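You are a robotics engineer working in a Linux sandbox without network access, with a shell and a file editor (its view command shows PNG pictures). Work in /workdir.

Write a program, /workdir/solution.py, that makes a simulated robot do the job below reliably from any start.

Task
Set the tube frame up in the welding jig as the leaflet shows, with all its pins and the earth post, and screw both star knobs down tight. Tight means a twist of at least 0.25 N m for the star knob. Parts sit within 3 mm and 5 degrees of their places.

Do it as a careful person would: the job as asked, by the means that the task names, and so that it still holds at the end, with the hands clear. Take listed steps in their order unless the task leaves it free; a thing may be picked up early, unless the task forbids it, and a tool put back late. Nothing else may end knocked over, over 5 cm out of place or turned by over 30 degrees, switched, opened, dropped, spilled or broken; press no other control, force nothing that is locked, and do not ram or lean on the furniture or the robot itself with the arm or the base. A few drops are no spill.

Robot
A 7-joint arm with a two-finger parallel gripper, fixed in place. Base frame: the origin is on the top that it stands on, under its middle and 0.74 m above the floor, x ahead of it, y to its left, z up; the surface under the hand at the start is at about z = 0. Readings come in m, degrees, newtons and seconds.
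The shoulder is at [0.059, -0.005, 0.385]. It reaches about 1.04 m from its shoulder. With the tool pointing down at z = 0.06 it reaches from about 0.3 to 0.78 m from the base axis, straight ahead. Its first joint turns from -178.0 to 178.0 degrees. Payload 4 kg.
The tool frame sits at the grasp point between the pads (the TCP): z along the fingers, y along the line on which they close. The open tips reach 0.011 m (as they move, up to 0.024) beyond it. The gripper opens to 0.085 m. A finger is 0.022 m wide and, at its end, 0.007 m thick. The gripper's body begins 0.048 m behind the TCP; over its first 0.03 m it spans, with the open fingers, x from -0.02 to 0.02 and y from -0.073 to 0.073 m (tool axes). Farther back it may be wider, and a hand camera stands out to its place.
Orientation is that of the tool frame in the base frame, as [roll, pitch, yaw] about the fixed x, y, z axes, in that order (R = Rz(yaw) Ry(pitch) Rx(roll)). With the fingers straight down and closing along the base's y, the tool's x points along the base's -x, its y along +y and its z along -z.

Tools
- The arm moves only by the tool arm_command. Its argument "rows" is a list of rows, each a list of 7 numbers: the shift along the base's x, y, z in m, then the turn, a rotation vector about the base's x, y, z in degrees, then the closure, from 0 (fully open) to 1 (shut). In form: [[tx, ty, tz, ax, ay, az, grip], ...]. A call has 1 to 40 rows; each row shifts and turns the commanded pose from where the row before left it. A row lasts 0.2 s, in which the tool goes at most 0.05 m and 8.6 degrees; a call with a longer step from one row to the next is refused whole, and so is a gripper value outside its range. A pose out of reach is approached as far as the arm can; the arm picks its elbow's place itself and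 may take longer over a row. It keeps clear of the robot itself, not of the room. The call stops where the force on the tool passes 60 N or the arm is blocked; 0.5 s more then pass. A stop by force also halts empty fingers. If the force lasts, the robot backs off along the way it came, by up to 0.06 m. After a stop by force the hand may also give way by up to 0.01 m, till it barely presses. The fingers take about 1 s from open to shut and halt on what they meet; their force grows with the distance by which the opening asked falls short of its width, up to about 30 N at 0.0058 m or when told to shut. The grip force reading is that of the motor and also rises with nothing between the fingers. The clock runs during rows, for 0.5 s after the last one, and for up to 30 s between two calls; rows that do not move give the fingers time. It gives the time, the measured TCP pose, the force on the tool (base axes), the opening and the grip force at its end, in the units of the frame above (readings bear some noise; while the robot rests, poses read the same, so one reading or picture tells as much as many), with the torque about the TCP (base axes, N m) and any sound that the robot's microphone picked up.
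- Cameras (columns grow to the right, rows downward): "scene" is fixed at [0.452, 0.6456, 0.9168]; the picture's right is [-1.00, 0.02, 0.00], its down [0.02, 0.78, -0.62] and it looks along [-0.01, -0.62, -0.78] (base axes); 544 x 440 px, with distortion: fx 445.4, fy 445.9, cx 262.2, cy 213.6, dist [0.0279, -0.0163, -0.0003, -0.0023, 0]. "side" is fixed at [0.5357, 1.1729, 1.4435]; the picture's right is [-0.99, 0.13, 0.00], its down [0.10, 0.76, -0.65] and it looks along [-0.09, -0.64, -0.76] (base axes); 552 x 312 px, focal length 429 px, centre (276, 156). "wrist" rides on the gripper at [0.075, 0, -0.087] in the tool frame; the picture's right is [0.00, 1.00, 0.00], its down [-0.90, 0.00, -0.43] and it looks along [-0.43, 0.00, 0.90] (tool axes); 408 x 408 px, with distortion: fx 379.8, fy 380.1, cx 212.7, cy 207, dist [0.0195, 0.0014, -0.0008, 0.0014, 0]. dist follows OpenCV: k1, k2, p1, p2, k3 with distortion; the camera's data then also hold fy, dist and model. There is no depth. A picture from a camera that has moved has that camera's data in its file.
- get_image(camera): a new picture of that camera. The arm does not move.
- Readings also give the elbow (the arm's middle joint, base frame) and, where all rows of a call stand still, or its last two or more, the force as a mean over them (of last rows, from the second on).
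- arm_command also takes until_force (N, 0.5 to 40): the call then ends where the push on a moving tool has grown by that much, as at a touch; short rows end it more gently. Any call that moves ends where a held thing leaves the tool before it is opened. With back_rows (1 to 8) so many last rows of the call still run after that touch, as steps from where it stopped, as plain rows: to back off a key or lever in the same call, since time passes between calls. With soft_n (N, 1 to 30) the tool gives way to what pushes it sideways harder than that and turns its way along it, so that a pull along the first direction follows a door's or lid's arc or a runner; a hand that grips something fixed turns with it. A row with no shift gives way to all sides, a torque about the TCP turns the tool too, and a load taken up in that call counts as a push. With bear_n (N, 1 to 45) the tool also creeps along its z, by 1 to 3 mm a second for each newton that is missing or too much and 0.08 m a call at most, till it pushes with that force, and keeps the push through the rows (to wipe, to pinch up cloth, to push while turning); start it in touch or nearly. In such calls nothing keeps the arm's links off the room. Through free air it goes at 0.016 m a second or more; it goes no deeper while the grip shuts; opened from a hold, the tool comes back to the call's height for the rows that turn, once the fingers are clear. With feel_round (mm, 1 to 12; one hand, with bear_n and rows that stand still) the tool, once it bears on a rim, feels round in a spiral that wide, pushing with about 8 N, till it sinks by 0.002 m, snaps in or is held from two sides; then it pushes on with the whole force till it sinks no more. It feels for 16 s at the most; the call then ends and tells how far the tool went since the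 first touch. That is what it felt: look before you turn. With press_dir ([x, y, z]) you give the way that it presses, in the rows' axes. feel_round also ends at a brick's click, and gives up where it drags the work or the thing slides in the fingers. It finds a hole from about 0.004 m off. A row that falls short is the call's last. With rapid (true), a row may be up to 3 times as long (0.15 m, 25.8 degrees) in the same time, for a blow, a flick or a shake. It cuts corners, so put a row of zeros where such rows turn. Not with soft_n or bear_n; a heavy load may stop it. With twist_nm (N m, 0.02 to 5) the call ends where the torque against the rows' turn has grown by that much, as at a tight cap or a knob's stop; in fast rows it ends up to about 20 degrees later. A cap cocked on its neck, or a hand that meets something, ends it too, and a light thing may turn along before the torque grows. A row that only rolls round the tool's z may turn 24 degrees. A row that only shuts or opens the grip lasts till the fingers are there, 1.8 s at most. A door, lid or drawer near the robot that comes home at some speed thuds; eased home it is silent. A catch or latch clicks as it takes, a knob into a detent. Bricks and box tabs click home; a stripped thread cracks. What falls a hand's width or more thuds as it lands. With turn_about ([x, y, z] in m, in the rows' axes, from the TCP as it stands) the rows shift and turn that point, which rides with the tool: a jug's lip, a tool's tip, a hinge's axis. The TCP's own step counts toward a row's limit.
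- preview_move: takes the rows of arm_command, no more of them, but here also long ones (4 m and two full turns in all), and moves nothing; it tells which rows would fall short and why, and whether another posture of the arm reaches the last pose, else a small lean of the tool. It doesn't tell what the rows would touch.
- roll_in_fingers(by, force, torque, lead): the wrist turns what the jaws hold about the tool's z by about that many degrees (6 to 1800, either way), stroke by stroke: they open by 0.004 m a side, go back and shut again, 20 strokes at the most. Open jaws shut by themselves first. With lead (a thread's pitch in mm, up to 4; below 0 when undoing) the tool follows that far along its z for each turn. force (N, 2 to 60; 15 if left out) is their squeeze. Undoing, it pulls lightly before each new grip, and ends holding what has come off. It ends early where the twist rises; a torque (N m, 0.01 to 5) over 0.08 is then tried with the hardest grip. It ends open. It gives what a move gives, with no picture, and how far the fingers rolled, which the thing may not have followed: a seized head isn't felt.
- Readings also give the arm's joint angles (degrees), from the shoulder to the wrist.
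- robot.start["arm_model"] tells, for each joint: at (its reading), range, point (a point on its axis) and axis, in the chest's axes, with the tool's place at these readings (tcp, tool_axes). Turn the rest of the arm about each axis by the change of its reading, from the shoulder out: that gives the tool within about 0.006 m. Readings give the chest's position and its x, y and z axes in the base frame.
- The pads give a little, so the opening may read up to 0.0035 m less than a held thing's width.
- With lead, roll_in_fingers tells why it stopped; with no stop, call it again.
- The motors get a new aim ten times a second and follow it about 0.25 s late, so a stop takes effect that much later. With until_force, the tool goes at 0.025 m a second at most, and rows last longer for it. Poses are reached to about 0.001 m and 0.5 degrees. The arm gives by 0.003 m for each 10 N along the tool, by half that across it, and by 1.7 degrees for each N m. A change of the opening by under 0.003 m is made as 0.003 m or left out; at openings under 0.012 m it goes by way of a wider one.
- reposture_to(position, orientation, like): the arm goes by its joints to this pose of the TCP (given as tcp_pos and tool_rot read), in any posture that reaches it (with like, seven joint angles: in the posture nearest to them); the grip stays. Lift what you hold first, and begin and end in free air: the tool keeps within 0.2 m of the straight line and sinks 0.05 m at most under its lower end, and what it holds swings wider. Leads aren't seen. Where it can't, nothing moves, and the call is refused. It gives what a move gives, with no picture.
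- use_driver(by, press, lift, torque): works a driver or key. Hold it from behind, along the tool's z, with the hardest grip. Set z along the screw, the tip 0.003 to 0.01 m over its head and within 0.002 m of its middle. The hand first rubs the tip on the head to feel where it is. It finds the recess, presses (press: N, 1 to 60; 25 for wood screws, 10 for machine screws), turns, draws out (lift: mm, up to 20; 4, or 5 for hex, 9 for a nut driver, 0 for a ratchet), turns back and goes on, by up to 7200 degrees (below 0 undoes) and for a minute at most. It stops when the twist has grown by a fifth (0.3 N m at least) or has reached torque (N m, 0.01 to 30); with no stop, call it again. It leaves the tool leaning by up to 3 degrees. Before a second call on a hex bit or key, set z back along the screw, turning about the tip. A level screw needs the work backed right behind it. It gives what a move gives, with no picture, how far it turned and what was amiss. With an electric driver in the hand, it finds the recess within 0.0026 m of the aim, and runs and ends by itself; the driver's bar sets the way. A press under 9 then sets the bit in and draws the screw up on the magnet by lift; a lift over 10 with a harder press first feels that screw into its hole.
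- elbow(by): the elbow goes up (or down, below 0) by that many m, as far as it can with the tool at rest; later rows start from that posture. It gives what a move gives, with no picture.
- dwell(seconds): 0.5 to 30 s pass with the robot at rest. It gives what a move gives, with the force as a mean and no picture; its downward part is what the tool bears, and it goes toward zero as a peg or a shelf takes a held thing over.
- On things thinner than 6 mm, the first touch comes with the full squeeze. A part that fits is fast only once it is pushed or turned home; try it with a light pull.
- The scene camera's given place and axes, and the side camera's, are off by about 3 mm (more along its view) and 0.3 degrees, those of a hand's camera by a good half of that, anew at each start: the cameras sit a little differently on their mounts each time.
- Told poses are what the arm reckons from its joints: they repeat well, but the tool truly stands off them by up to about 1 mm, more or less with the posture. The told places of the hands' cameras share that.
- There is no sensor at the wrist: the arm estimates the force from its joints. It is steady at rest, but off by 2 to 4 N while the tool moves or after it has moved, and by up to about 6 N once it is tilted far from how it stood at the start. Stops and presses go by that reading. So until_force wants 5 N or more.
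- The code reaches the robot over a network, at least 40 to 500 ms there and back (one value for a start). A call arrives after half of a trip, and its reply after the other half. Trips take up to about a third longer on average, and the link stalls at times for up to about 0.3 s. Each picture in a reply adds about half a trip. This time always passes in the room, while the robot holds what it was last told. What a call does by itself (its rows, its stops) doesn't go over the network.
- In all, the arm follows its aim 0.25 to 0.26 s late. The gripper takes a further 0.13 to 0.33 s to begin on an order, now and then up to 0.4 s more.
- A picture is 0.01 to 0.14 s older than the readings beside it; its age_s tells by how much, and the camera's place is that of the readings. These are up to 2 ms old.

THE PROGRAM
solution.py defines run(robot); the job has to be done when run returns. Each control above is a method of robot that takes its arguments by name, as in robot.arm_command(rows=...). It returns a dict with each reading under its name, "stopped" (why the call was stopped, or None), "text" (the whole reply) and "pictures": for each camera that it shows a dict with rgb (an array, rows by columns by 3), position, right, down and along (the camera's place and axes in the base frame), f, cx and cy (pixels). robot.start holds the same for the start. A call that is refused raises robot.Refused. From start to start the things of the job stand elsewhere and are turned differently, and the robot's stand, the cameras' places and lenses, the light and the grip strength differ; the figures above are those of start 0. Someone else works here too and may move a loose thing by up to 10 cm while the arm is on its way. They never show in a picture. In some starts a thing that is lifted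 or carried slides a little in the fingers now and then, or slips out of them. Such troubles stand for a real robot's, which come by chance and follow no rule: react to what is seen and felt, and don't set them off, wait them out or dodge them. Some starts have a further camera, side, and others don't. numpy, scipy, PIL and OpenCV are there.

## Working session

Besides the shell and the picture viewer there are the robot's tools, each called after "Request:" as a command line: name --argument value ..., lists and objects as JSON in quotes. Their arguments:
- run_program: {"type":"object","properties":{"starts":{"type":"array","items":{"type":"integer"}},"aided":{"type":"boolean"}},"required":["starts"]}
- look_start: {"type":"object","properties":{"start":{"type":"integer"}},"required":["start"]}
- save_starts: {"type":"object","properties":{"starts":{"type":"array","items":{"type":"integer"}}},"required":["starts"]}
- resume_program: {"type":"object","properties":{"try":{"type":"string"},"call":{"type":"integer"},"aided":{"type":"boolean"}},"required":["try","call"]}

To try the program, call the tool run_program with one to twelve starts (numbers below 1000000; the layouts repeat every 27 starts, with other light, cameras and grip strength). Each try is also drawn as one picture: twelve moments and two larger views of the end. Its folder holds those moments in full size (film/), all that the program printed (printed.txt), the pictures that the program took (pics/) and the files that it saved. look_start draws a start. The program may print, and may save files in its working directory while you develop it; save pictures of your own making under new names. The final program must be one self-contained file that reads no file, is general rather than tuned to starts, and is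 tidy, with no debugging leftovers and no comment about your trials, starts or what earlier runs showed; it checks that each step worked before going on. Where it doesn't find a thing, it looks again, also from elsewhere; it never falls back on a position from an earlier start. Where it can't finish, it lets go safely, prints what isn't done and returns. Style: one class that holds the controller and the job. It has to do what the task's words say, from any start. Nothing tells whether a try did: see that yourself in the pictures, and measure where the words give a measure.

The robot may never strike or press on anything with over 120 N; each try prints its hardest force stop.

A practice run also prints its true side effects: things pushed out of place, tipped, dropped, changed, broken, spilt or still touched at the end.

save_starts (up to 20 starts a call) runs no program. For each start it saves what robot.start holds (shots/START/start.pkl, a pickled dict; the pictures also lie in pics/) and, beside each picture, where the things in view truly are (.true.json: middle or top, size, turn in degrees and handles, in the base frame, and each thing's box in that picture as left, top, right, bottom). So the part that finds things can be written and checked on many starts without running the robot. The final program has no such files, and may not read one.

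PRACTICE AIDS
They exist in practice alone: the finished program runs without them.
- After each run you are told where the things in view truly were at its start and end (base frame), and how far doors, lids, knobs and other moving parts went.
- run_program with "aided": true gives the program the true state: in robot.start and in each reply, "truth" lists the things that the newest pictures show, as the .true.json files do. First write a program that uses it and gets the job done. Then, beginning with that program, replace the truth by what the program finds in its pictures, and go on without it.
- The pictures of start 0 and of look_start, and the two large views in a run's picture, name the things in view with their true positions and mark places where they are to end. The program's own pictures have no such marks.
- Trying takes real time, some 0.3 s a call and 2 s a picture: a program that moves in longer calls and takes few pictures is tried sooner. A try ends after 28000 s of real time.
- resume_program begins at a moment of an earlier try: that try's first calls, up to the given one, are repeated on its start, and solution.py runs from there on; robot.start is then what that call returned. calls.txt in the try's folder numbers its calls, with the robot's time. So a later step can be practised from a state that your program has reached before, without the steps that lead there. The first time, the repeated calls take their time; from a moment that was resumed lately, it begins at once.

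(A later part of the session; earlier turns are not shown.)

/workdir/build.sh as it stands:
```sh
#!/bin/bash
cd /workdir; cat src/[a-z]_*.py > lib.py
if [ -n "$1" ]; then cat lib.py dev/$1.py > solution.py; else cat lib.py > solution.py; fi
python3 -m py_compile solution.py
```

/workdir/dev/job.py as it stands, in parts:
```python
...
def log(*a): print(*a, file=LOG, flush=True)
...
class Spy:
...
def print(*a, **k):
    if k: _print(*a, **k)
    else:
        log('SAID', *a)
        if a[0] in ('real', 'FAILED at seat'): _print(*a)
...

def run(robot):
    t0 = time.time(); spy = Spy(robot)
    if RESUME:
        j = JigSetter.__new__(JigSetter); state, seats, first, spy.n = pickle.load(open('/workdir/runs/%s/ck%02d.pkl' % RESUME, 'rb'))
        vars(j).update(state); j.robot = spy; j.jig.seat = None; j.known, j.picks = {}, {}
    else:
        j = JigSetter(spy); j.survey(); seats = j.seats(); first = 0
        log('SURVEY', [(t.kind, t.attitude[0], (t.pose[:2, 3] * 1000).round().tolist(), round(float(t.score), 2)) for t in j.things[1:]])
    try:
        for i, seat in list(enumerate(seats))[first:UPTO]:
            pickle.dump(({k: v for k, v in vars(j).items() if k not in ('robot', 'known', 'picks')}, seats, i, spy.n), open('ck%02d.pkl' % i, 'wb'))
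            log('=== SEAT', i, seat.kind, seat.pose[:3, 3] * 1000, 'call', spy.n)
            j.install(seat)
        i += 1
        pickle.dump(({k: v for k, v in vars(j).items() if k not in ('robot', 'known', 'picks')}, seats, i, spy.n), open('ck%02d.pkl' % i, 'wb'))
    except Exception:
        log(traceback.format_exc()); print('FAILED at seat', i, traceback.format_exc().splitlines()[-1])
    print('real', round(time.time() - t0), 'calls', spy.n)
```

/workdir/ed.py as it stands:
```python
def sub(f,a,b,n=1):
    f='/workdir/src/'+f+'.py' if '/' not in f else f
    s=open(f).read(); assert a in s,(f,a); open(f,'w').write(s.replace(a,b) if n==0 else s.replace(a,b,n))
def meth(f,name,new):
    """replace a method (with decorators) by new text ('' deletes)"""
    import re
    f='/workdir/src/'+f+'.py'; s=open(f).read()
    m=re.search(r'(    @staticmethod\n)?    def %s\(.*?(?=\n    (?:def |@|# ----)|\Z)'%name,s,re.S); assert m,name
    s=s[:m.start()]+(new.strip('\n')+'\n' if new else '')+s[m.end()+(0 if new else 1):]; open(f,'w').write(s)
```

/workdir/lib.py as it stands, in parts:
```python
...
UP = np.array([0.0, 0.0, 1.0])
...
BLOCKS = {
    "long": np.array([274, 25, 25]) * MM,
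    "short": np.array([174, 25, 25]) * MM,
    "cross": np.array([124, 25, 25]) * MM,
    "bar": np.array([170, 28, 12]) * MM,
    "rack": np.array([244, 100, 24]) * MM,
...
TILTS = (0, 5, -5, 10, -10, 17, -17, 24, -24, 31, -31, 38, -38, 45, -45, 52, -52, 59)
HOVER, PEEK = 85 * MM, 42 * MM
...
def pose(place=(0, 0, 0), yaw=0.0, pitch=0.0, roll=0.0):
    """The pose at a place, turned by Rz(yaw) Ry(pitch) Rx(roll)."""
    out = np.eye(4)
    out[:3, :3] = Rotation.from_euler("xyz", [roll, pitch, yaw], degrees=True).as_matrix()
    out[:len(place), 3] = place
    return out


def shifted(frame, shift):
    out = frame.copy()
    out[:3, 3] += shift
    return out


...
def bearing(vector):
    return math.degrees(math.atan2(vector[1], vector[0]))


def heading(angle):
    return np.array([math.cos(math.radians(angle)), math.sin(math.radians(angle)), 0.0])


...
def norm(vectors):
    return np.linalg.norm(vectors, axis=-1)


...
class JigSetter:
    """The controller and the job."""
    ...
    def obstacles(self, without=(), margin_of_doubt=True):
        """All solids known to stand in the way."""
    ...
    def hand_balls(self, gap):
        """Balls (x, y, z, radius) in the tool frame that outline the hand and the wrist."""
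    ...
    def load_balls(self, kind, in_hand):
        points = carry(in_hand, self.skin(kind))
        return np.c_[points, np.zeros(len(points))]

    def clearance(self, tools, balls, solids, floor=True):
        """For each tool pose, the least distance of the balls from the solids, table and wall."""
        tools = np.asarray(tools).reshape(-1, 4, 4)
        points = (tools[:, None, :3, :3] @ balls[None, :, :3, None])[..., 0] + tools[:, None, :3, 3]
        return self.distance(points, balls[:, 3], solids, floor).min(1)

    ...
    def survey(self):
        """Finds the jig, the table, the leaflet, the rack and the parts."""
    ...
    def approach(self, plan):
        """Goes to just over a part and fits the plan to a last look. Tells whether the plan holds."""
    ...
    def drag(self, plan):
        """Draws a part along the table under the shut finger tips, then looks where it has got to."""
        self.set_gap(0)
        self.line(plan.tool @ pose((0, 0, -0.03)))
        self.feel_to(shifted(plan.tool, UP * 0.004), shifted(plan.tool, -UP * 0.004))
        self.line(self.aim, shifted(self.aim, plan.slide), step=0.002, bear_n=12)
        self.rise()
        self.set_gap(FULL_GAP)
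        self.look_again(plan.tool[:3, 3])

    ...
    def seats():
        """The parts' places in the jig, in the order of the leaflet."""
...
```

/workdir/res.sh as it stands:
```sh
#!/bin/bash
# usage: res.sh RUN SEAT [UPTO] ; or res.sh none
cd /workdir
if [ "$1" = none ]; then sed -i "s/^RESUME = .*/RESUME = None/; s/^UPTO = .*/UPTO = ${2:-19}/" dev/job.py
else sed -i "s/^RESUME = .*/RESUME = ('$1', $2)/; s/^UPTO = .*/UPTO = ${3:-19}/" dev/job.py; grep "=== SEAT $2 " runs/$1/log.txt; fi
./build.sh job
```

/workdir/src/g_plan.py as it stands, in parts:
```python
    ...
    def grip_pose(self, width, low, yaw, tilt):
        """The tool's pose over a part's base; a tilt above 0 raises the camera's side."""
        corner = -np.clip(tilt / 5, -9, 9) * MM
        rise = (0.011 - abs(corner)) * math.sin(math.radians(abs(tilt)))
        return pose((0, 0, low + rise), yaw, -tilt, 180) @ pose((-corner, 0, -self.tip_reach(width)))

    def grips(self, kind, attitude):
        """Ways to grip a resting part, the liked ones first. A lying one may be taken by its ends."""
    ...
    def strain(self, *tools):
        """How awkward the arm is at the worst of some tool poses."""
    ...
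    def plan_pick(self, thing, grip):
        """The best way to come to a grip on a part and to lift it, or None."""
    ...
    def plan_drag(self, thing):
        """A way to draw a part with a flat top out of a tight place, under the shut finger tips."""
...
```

View /workdir/v/a.png

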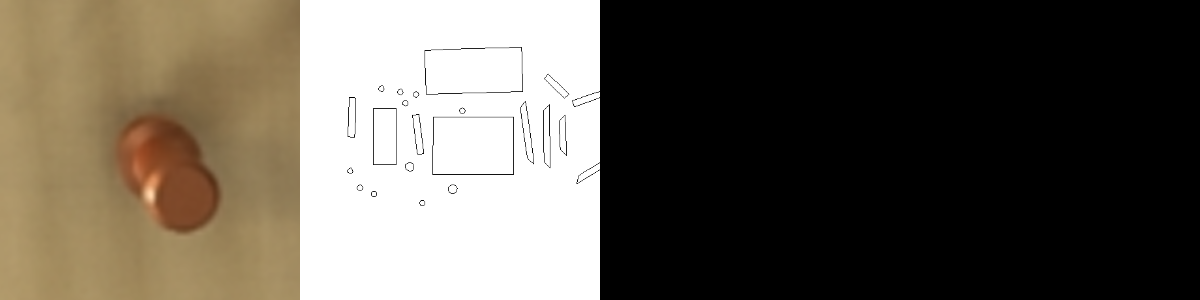

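```bash
cd /workdir && cat ed.py && python3 - <<'E'
from ed import *
meth('src/g_plan.py','plan_drag','''    def plan_drag(self, thing):
        """A way to draw a part with a flat top out of a tight or far place, under the shut finger tips."""
        if thing.kind in ("pin", "post") or thing.attitude != "upright":
            return None
        solids, load, slides = self.obstacles([thing], False), self.load_balls(thing.kind, np.eye(4)), []
        for length, side in itertools.product((0.01, 0.02, 0.03, 0.05, 0.08, 0.12), range(0, 360, 15)):
            path = np.array([shifted(thing.pose, shift) for shift in np.linspace(0, heading(side) * length, 6)])
            room = self.clearance(path, load, solids, False)
            ease = np.minimum(room, 0.035) - (norm((path[:, :3, 3] - self.shoulder)[:, :2]) - 0.7).clip(0, None) / 2
            if room.min() > min(room[0] - 0.0005, 0.015) and ease[-1] > ease[0] + 0.005:
                slides.append((ease[-1] - length / 20, heading(side) * length))
        for _, slide in sorted(slides, key=lambda entry: -entry[0])[:12]:
            for tilt, yaw in itertools.product(TILTS[:15], range(0, 360, 30)):
                tool = thing.pose @ self.grip_pose(0, load[:, 2].max(), yaw, tilt)
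                path = [shifted(tool, slide * share + UP * rise) for share in (0, 0.5, 1) for rise in (0, 0.03, HOVER)]
                if self.clearance(path, self.hand_balls(0), solids).min() > 0.002 and self.strain(*path[::2]) < 6:
                    return Record(cost=0, thing=thing, tool=tool, opening=0.02, lift=[], seat=None, slide=slide)
        return None
''')
E
python3 - <<'E'
s=open('/workdir/dev/job.py').read()
head=s[:s.index('def run(robot):')]
open('/workdir/dev/dragtest.py','w').write(head+'''def run(robot):
    t0 = time.time(); spy = Spy(robot)
    j = JigSetter(spy); j.survey(); seats = j.seats()
    log('=== SEAT', 0, 'x', 0, 'call', spy.n)
    pickle.dump(({k: v for k, v in vars(j).items() if k not in ('robot', 'known', 'picks')}, seats, 0, spy.n), open('ck00.pkl', 'wb'))
    try:
        for _ in range(4):
            j.picks = {}
            stuck = [t for t in j.things if t.kind in BLOCKS and t.kind != 'rack' and not any(j.plan_pick(t, g) for g in j.grips(t.kind, t.attitude))]
            log('STUCK', [(t.kind, t.pose[:3, 3] * 1000, bearing(t.pose[:, 0])) for t in stuck])
            plans = [p for p in map(j.plan_drag, stuck) if p]
            if not plans: break
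            plan = plans[0]; log('DRAG', plan.thing.kind, plan.slide * 1000, tilt(plan.tool))
            if j.approach(plan): j.drag(plan)
            log('NOW', [(t.kind, t.pose[:3, 3] * 1000, bearing(t.pose[:, 0])) for t in j.things if t.kind == plan.thing.kind])
    except Exception:
        log(traceback.format_exc()); print('FAILED at seat', 0, traceback.format_exc().splitlines()[-1])
    print('real', round(time.time() - t0), 'calls', spy.n)
''')
E
./build.sh dragtest; export OMP_NUM_THREADS=1; python3 t30.py 023_start20; cat /tmp/pt1.txt /tmp/pt2.txt | grep "start14\|start22"
```

```text
def sub(f,a,b,n=1):
    f='/workdir/src/'+f+'.py' if '/' not in f else f
    s=open(f).read(); assert a in s,(f,a); open(f,'w').write(s.replace(a,b) if n==0 else s.replace(a,b,n))
def meth(f,name,new):
    """replace a method (with decorators) by new text ('' deletes)"""
    import re
    f='/workdir/src/'+f+'.py'; s=open(f).read()
    m=re.search(r'(    @staticmethod\n)?    def %s\(.*?(?=\n    (?:def |@|# ----)|\Z)'%name,s,re.S); assert m,name
    s=s[:m.start()]+(new.strip('\n')+'\n' if new else '')+s[m.end()+(0 if new else 1):]; open(f,'w').write(s)
023_start20 0:pu>seat c2.1 t-17 w24+9 L1 6s; 15:NOPLAN(found no way to grip it) [('upright', [443.0, 726.0])] 1s {} low [] 16s
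023_start14 0:pu>seat c2.1 t-17 w24+9 L1 9s; 7:pl>u c5.3 t-17 w24+9 L1 3s {} low [] 28s
023_start22 0:pu>seat c3.6 t-31 w24+9 L1 9s; 1:pu>seat c1.2 t0 w24+9 L1 5s; 2:pu>seat c1.1 t0 w24+9 L1 7s; 3:pu>seat c1.0 t0 w24+9 L1 9s; 4:pu>seat c1.8 t-10 w24+9 L1 4s; 6:pu>seat c1.5 t10 w24+9 L1 5s; 7:pu>seat c2.6 t-17 w24+9 L1 5s; 9:lu>u c3.9 t0 w25+9 L1 8s {} low [] 63sTraceback (most recent call last):
  File "<stdin>", line 2, in <module>
  File "/workdir/ed.py", line 7, in meth
    f='/workdir/src/'+f+'.py'; s=open(f).read()
                                 ~~~~^^^
FileNotFoundError: [Errno 2] No such file or directory: '/workdir/src/src/g_plan.py.py'
```

```bash
cd /workdir && python3 - <<'E'
from ed import *
meth('g_plan','plan_drag','''    def plan_drag(self, thing):
        """A way to draw a part with a flat top out of a tight or far place, under the shut finger tips."""
        if thing.kind in ("pin", "post") or thing.attitude != "upright":
            return None
        solids, load, slides = self.obstacles([thing], False), self.load_balls(thing.kind, np.eye(4)), []
        for length, side in itertools.product((0.01, 0.02, 0.03, 0.05, 0.08, 0.12), range(0, 360, 15)):
            path = np.array([shifted(thing.pose, shift) for shift in np.linspace(0, heading(side) * length, 6)])
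            room = self.clearance(path, load, solids, False)
            ease = np.minimum(room, 0.035) - (norm((path[:, :3, 3] - self.shoulder)[:, :2]) - 0.7).clip(0, None) / 2
            if room.min() > min(room[0] - 0.0005, 0.015) and ease[-1] > ease[0] + 0.005:
                slides.append((ease[-1] - length / 20, heading(side) * length))
        for _, slide in sorted(slides, key=lambda entry: -entry[0])[:12]:
            for tilt, yaw in itertools.product(TILTS[:15], range(0, 360, 30)):
                tool = thing.pose @ self.grip_pose(0, load[:, 2].max(), yaw, tilt)
                path = [shifted(tool, slide * share + UP * rise) for share in (0, 0.5, 1) for rise in (0, 0.03, HOVER)]
                if self.clearance(path, self.hand_balls(0), solids).min() > 0.002 and self.strain(*path[::2]) < 6:
                    return Record(cost=0, thing=thing, tool=tool, opening=0.02, lift=[], seat=None, slide=slide)
        return None
''')
E
./build.sh dragtest; export OMP_NUM_THREADS=1; python3 t30.py 023_start20
```

```text
023_start20 0:pu>seat c2.1 t-17 w24+9 L1 5s; 15:drag bar [-116.  -31.    0.] 1s {} low [] 18s
```

```bash
cd /workdir && python3 - <<'E'
from ed import *
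sub('h_handle','step=0.002, bear_n=12)','step=0.002, bear_n=12, press_dir=(-UP).tolist())')
E
./build.sh dragtest
```

```text
(no output)
```

Request:
run_program --starts '[0,3,7,18,20]' --aided true

```text
start 0: the program ran to its end; ended at 150 s after 50 calls; force stops 0; side effects: none; picture: runs/024_start0/film.png
truly, at the start (base frame, m): short mitred tube middle [0.094, -0.335, 0.013], turned -47.0 degrees; long mitred tube middle [0.381, -0.2, 0.013], turned -134.0 degrees; cross tube middle [-0.068, -0.402, 0.013], turned 139.0 degrees; clamp bar middle [0.544, 0.05, 0.006], turned -43.0 degrees; short mitred tube middle [0.072, -0.426, 0.013], turned -41.0 degrees; long mitred tube middle [0.119, -0.248, 0.013], turned -44.0 degrees; cross tube middle [0.255, -0.479, 0.013], turned 47.0 degrees; clamp bar middle [0.777, 0.012, 0.006], turned 131.0 degrees; stop pin middle [0.421, 0.134, 0.02], turned 75.0 degrees; stop pin middle [0.453, 0.229, 0.02], turned 43.0 degrees; stop pin middle [0.533, 0.331, 0.02], turned -121.0 degrees; stop pin middle [0.692, -0.085, 0.02], turned 52.0 degrees; stop pin middle [0.739, -0.122, 0.02], turned 40.0 degrees; stop pin middle [0.541, 0.132, 0.02], turned -27.0 degrees; stop pin middle [0.329, 0.196, 0.02], turned 142.0 degrees; stop pin middle [0.346, 0.3, 0.02], turned 56.0 degrees
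truly, at the end (base frame, m): short mitred tube middle [0.094, -0.335, 0.013], turned -47.0 degrees; long mitred tube middle [0.383, -0.23, 0.013], turned -132.0 degrees; cross tube middle [-0.068, -0.402, 0.013], turned 139.0 degrees; clamp bar middle [0.544, 0.05, 0.006], turned -43.0 degrees; short mitred tube middle [0.072, -0.426, 0.013], turned -41.0 degrees; long mitred tube middle [0.119, -0.248, 0.013], turned -44.0 degrees; cross tube middle [0.255, -0.479, 0.013], turned 47.0 degrees; clamp bar middle [0.777, 0.012, 0.006], turned 131.0 degrees; stop pin middle [0.421, 0.134, 0.02], turned 75.0 degrees; stop pin middle [0.453, 0.229, 0.02], turned 43.0 degrees; stop pin middle [0.533, 0.331, 0.02], turned -121.0 degrees; stop pin middle [0.692, -0.085, 0.02], turned 52.0 degrees; stop pin middle [0.739, -0.122, 0.02], turned 40.0 degrees; stop pin middle [0.541, 0.132, 0.02], turned -27.0 degrees; stop pin middle [0.329, 0.196, 0.02], turned 142.0 degrees; stop pin middle [0.346, 0.3, 0.02], turned 56.0 degrees
real 181 calls 50

start 3: the program ran to its end; ended at 125 s after 43 calls; force stops 0; side effects: none; picture: runs/024_start3/film.png
truly, at the start (base frame, m): short mitred tube middle [0.109, -0.35, 0.013], turned -35.0 degrees; long mitred tube middle [0.214, -0.27, 0.013], turned -42.0 degrees; cross tube middle [0.167, -0.519, 0.013], turned -154.0 degrees; clamp bar middle [0.553, 0.057, 0.006], turned -49.0 degrees; short mitred tube middle [0.034, -0.464, 0.013], turned -163.0 degrees; long mitred tube middle [0.212, -0.358, 0.013], turned -42.0 degrees; cross tube middle [0.224, -0.599, 0.013], turned 73.0 degrees; clamp bar middle [0.639, 0.079, 0.006], turned -41.0 degrees; stop pin middle [0.655, -0.029,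 0.02], turned -61.0 degrees; stop pin middle [0.37, 0.231, 0.02], turned 147.0 degrees; stop pin middle [0.512, 0.172, 0.02], turned -174.0 degrees; stop pin middle [0.845, 0.011, 0.02], turned -123.0 degrees; stop pin middle [0.804, 0.047, 0.02], turned -72.0 degrees; stop pin middle [0.575, 0.362, 0.02], turned 8.0 degrees; stop pin middle [0.754, 0.194, 0.02], turned -180.0 degrees; stop pin middle [0.367, 0.164, 0.02], turned -18.0 degrees
truly, at the end (base frame, m): short mitred tube middle [0.109, -0.35, 0.013], turned -35.0 degrees; long mitred tube middle [0.214, -0.27, 0.013], turned -42.0 degrees; cross tube middle [0.167, -0.519, 0.013], turned -154.0 degrees; clamp bar middle [0.553, 0.057, 0.006], turned -49.0 degrees; short mitred tube middle [0.034, -0.464, 0.013], turned -163.0 degrees; long mitred tube middle [0.212, -0.358, 0.013], turned -42.0 degrees; cross tube middle [0.224, -0.599, 0.013], turned 73.0 degrees; clamp bar middle [0.641, 0.063, 0.006], turned -41.0 degrees; stop pin middle [0.655, -0.029, 0.02], turned -61.0 degrees; stop pin middle [0.37, 0.231, 0.02], turned 147.0 degrees; stop pin middle [0.512, 0.172, 0.02], turned -174.0 degrees; stop pin middle [0.845, 0.011, 0.02], turned -123.0 degrees; stop pin middle [0.804, 0.047, 0.02], turned -72.0 degrees; stop pin middle [0.575, 0.362, 0.02], turned 8.0 degrees; stop pin middle [0.754, 0.194, 0.02], turned -180.0 degrees; stop pin middle [0.367, 0.164, 0.02], turned -18.0 degrees
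real 168 calls 43

start 7: the program ran to its end; ended at 154 s after 54 calls; force stops 0; side effects: none; picture: runs/024_start7/film.png
truly, at the start (base frame, m): short mitred tube middle [0.379, -0.233, 0.013], turned 117.0 degrees; long mitred tube middle [0.349, -0.026, 0.013], turned -7.0 degrees; cross tube middle [0.634, -0.184, 0.013], turned -168.0 degrees; clamp bar middle [0.466, 0.344, 0.006], turned 89.0 degrees; short mitred tube middle [0.195, -0.236, 0.013], turned -89.0 degrees; long mitred tube middle [0.353, -0.106, 0.013], turned 1.0 degrees; cross tube middle [0.569, -0.323, 0.013], turned -19.0 degrees; clamp bar middle [0.058, 0.414, 0.006], turned 72.0 degrees; stop pin middle [0.22, 0.406, 0.02], turned 51.0 degrees; stop pin middle [0.542, 0.689, 0.02], turned 2.0 degrees; stop pin middle [0.363, 0.673, 0.02], turned -168.0 degrees; stop pin middle [0.46, 0.558, 0.026], turned -83.0 degrees; stop pin middle [0.535, 0.563, 0.02], turned 37.0 degrees; stop pin middle [0.365, 0.515, 0.02], turned -37.0 degrees; stop pin middle [0.387, 0.394, 0.02], turned -170.0 degrees; stop pin middle [0.526, 0.491, 0.02], turned 26.0 degrees
truly, at the end (base frame, m): short mitred tube middle [0.379, -0.233, 0.013], turned 117.0 degrees; long mitred tube middle [0.349, -0.026, 0.013], turned -7.0 degrees; cross tube middle [0.634, -0.184, 0.013], turned -168.0 degrees; clamp bar middle [0.497, 0.346, 0.006], turned 89.0 degrees; short mitred tube middle [0.195, -0.236, 0.013], turned -89.0 degrees; long mitred tube middle [0.353, -0.106, 0.013], turned 1.0 degrees; cross tube middle [0.569, -0.323, 0.013], turned -19.0 degrees; clamp bar middle [0.058, 0.414, 0.006], turned 72.0 degrees; stop pin middle [0.22, 0.406, 0.02], turned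 51.0 degrees; stop pin middle [0.542, 0.689, 0.02], turned 2.0 degrees; stop pin middle [0.363, 0.673, 0.02], turned -168.0 degrees; stop pin middle [0.46, 0.558, 0.026], turned -83.0 degrees; stop pin middle [0.535, 0.563, 0.02], turned 37.0 degrees; stop pin middle [0.365, 0.515, 0.02], turned -37.0 degrees; stop pin middle [0.387, 0.394, 0.02], turned -170.0 degrees; stop pin middle [0.526, 0.491, 0.02], turned 26.0 degrees
real 182 calls 54

start 18: the program ran to its end; ended at 133 s after 46 calls; force stops 0; side effects: none; picture: runs/024_start18/film.png
truly, at the start (base frame, m): short mitred tube middle [0.135, -0.473, 0.013], turned -40.0 degrees; long mitred tube middle [0.167, -0.284, 0.013], turned -51.0 degrees; cross tube middle [0.45, -0.271, 0.013], turned -119.0 degrees; clamp bar middle [0.83, 0.06, 0.006], turned -58.0 degrees; short mitred tube middle [0.042, -0.517, 0.013], turned -48.0 degrees; long mitred tube middle [0.143, -0.355, 0.013], turned -40.0 degrees; cross tube middle [0.334, -0.573, 0.013], turned -3.0 degrees; clamp bar middle [0.596, 0.048, 0.006], turned -44.0 degrees; stop pin middle [0.454, 0.245, 0.02], turned 110.0 degrees; stop pin middle [0.515, 0.378, 0.02], turned 20.0 degrees; stop pin middle [0.644, 0.307, 0.02], turned -74.0 degrees; stop pin middle [0.265, 0.017, 0.02], turned -178.0 degrees; stop pin middle [0.724, -0.135, 0.02], turned 1.0 degrees; stop pin middle [0.457, 0.107, 0.02], turned -19.0 degrees; stop pin middle [0.436, 0.3, 0.02], turned -130.0 degrees; stop pin middle [0.627, -0.116, 0.02], turned -29.0 degrees
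truly, at the end (base frame, m): short mitred tube middle [0.135, -0.473, 0.013], turned -40.0 degrees; long mitred tube middle [0.167, -0.284, 0.013], turned -51.0 degrees; cross tube middle [0.45, -0.271, 0.013], turned -119.0 degrees; clamp bar middle [0.83, 0.06, 0.006], turned -58.0 degrees; short mitred tube middle [0.042, -0.517, 0.013], turned -48.0 degrees; long mitred tube middle [0.143, -0.355, 0.013], turned -40.0 degrees; cross tube middle [0.334, -0.573, 0.013], turned -3.0 degrees; clamp bar middle [0.578, 0.036, 0.006], turned -42.0 degrees; stop pin middle [0.454, 0.245, 0.02], turned 110.0 degrees; stop pin middle [0.515, 0.378, 0.02], turned 20.0 degrees; stop pin middle [0.644, 0.307, 0.02], turned -74.0 degrees; stop pin middle [0.265, 0.017, 0.02], turned -178.0 degrees; stop pin middle [0.724, -0.135, 0.02], turned 1.0 degrees; stop pin middle [0.457, 0.107, 0.02], turned -19.0 degrees; stop pin middle [0.436, 0.3, 0.02], turned -130.0 degrees; stop pin middle [0.627, -0.116, 0.02], turned -29.0 degrees
real 174 calls 46

start 20: the program ran to its end; ended at 148 s after 56 calls; force stops 0; side effects: none; picture: runs/024_start20/film.png
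truly, at the start (base frame, m): short mitred tube middle [0.365, -0.187, 0.013], turned 2.0 degrees; long mitred tube middle [0.376, -0.032, 0.013], turned 8.0 degrees; cross tube middle [0.578, -0.16, 0.013], turned -134.0 degrees; clamp bar middle [0.369, 0.44, 0.006], turned 7.0 degrees; short mitred tube middle [0.213, -0.317, 0.013], turned -59.0 degrees; long mitred tube middle [0.36, -0.118, 0.013], turned 1.0 degrees; cross tube middle [0.523, -0.291, 0.013], turned 109.0 degrees; clamp bar middle [0.443, 0.726, 0.006], turned 178.0 degrees; stop pin middle [0.137, 0.692, 0.02], turned 62.0 degrees; stop pin middle [0.553, 0.517, 0.02], turned -175.0 degrees; stop pin middle [0.111, 0.632, 0.02], turned 124.0 degrees; stop pin middle [0.504, 0.496, 0.02], turned 65.0 degrees; stop pin middle [0.567, 0.599, 0.02], turned 100.0 degrees; stop pin middle [0.21, 0.734, 0.02], turned 103.0 degrees; stop pin middle [0.542, 0.449, 0.02], turned -178.0 degrees; stop pin middle [0.071, 0.421, 0.02], turned -44.0 degrees
truly, at the end (base frame, m): short mitred tube middle [0.365, -0.187, 0.013], turned 2.0 degrees; long mitred tube middle [0.376, -0.032, 0.013], turned 8.0 degrees; cross tube middle [0.578, -0.16, 0.013], turned -134.0 degrees; clamp bar middle [0.369, 0.44, 0.006], turned 7.0 degrees; short mitred tube middle [0.213, -0.317, 0.013], turned -59.0 degrees; long mitred tube middle [0.36, -0.118, 0.013], turned 1.0 degrees; cross tube middle [0.523, -0.291, 0.013], turned 109.0 degrees; clamp bar middle [0.377, 0.692, 0.006], turned 178.0 degrees; stop pin middle [0.137, 0.692, 0.02], turned 62.0 degrees; stop pin middle [0.553, 0.517, 0.02], turned -175.0 degrees; stop pin middle [0.111, 0.632, 0.02], turned 124.0 degrees; stop pin middle [0.504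, 0.496, 0.02], turned 65.0 degrees; stop pin middle [0.567, 0.599, 0.02], turned 100.0 degrees; stop pin middle [0.21, 0.734, 0.02], turned 103.0 degrees; stop pin middle [0.542, 0.449, 0.02], turned -178.0 degrees; stop pin middle [0.071, 0.421, 0.02], turned -44.0 degrees
real 180 calls 56
```

```bash
cd /workdir && for k in 0 3 20; do grep -A22 "^DRAG" runs/024_start$k/log.txt | grep -v "^      e" | grep "DRAG\|bear_n\|until\|NOW\|STUCK" | cut -c1-330; grep "^NOW\|^STUCK" runs/024_start$k/log.txt | tail -2| cut -c1-250; done; ./res.sh none
```

```text
DRAG long [ -0. -30.   0.] 0
 #43 t136 arm_com {'until_force': 8, 'd': [0.0, 0.0, -34.0, 0.0, 0.0, 0.0, 1.0]} -> [ 381.5 -199.9   48.6] [180.   0.  46.] F [-0.9  0.4  7.3] gap 0.0 Tz 0.07   
 #44 t140 arm_com {'bear_n': 12, 'press_dir': [-0.0, -0.0, -1.0], 'd': [0.0, -30.0, 0.0, 0.0, 0.0, 0.0, 1.0]} -> [ 383.3 -230.3   48.6] [179.7  -0.1  46. ] F [ 0.   3.1 10.7] gap 0.0 Tz -0.07   
NOW [('long', array([ 119.05, -247.89,    1.2 ]), 135.68696161943697), ('long', array([ 383.07, -229.6 ,    1.2 ]), 47.874040574000254)]
STUCK []
DRAG bar [ -5.18 -19.32   0.  ] 0
 #36 t112 arm_com {'until_force': 8, 'd': [0.0, 0.0, -34.0, 0.0, 0.0, 0.0, 1.0]} -> [639.   79.1  35.9] [-180.     0.1  -40.7] F [-3.4 -0.7  5.4] gap 0.0 Tz -0.14   
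 #37 t116 arm_com {'bear_n': 12, 'press_dir': [-0.0, -0.0, -1.0], 'd': [-5.2, -19.3, 0.0, 0.0, 0.0, 0.0, 1.0]} -> [640.3  63.1  36. ] [-179.    -0.3  -40.7] F [ 3.9  5.8 10.9] gap 0.0 Tz -0.40   
NOW [('bar', array([552.58,  57.27,  -0.09]), -48.90398358416225), ('bar', array([640.72,  63.15,  -0.09]), -41.38678949419011)]
STUCK []
DRAG bar [-69.28 -40.     0.  ] 24
 #48 t129 arm_com {'until_force': 8, 'd': [10.8, 5.7, -31.5, 0.0, 0.0, 0.0, 1.0]} -> [438.6 723.4  38.2] [-179.9  -24.1   28. ] F [ 0.3 -3.1  4.2] gap 0.0 Tz 0.20   
 #49 t134 arm_com {'bear_n': 12, 'press_dir': [-0.0, -0.0, -1.0], 'd': [-69.3, -40.0, 0.0, 0.0, 0.0, 0.0, 1.0]} -> [371.7 688.5  38. ] [-179.4  -24.8   27.8] F [ 3.5  0.8 13.5] gap 0.0 Tz 0.09   
NOW [('bar', array([368.6 , 439.29,   0.34]), 7.1336110263404535), ('bar', array([376.68, 691.35,   0.34]), -2.113765204935486)]
STUCK []
```

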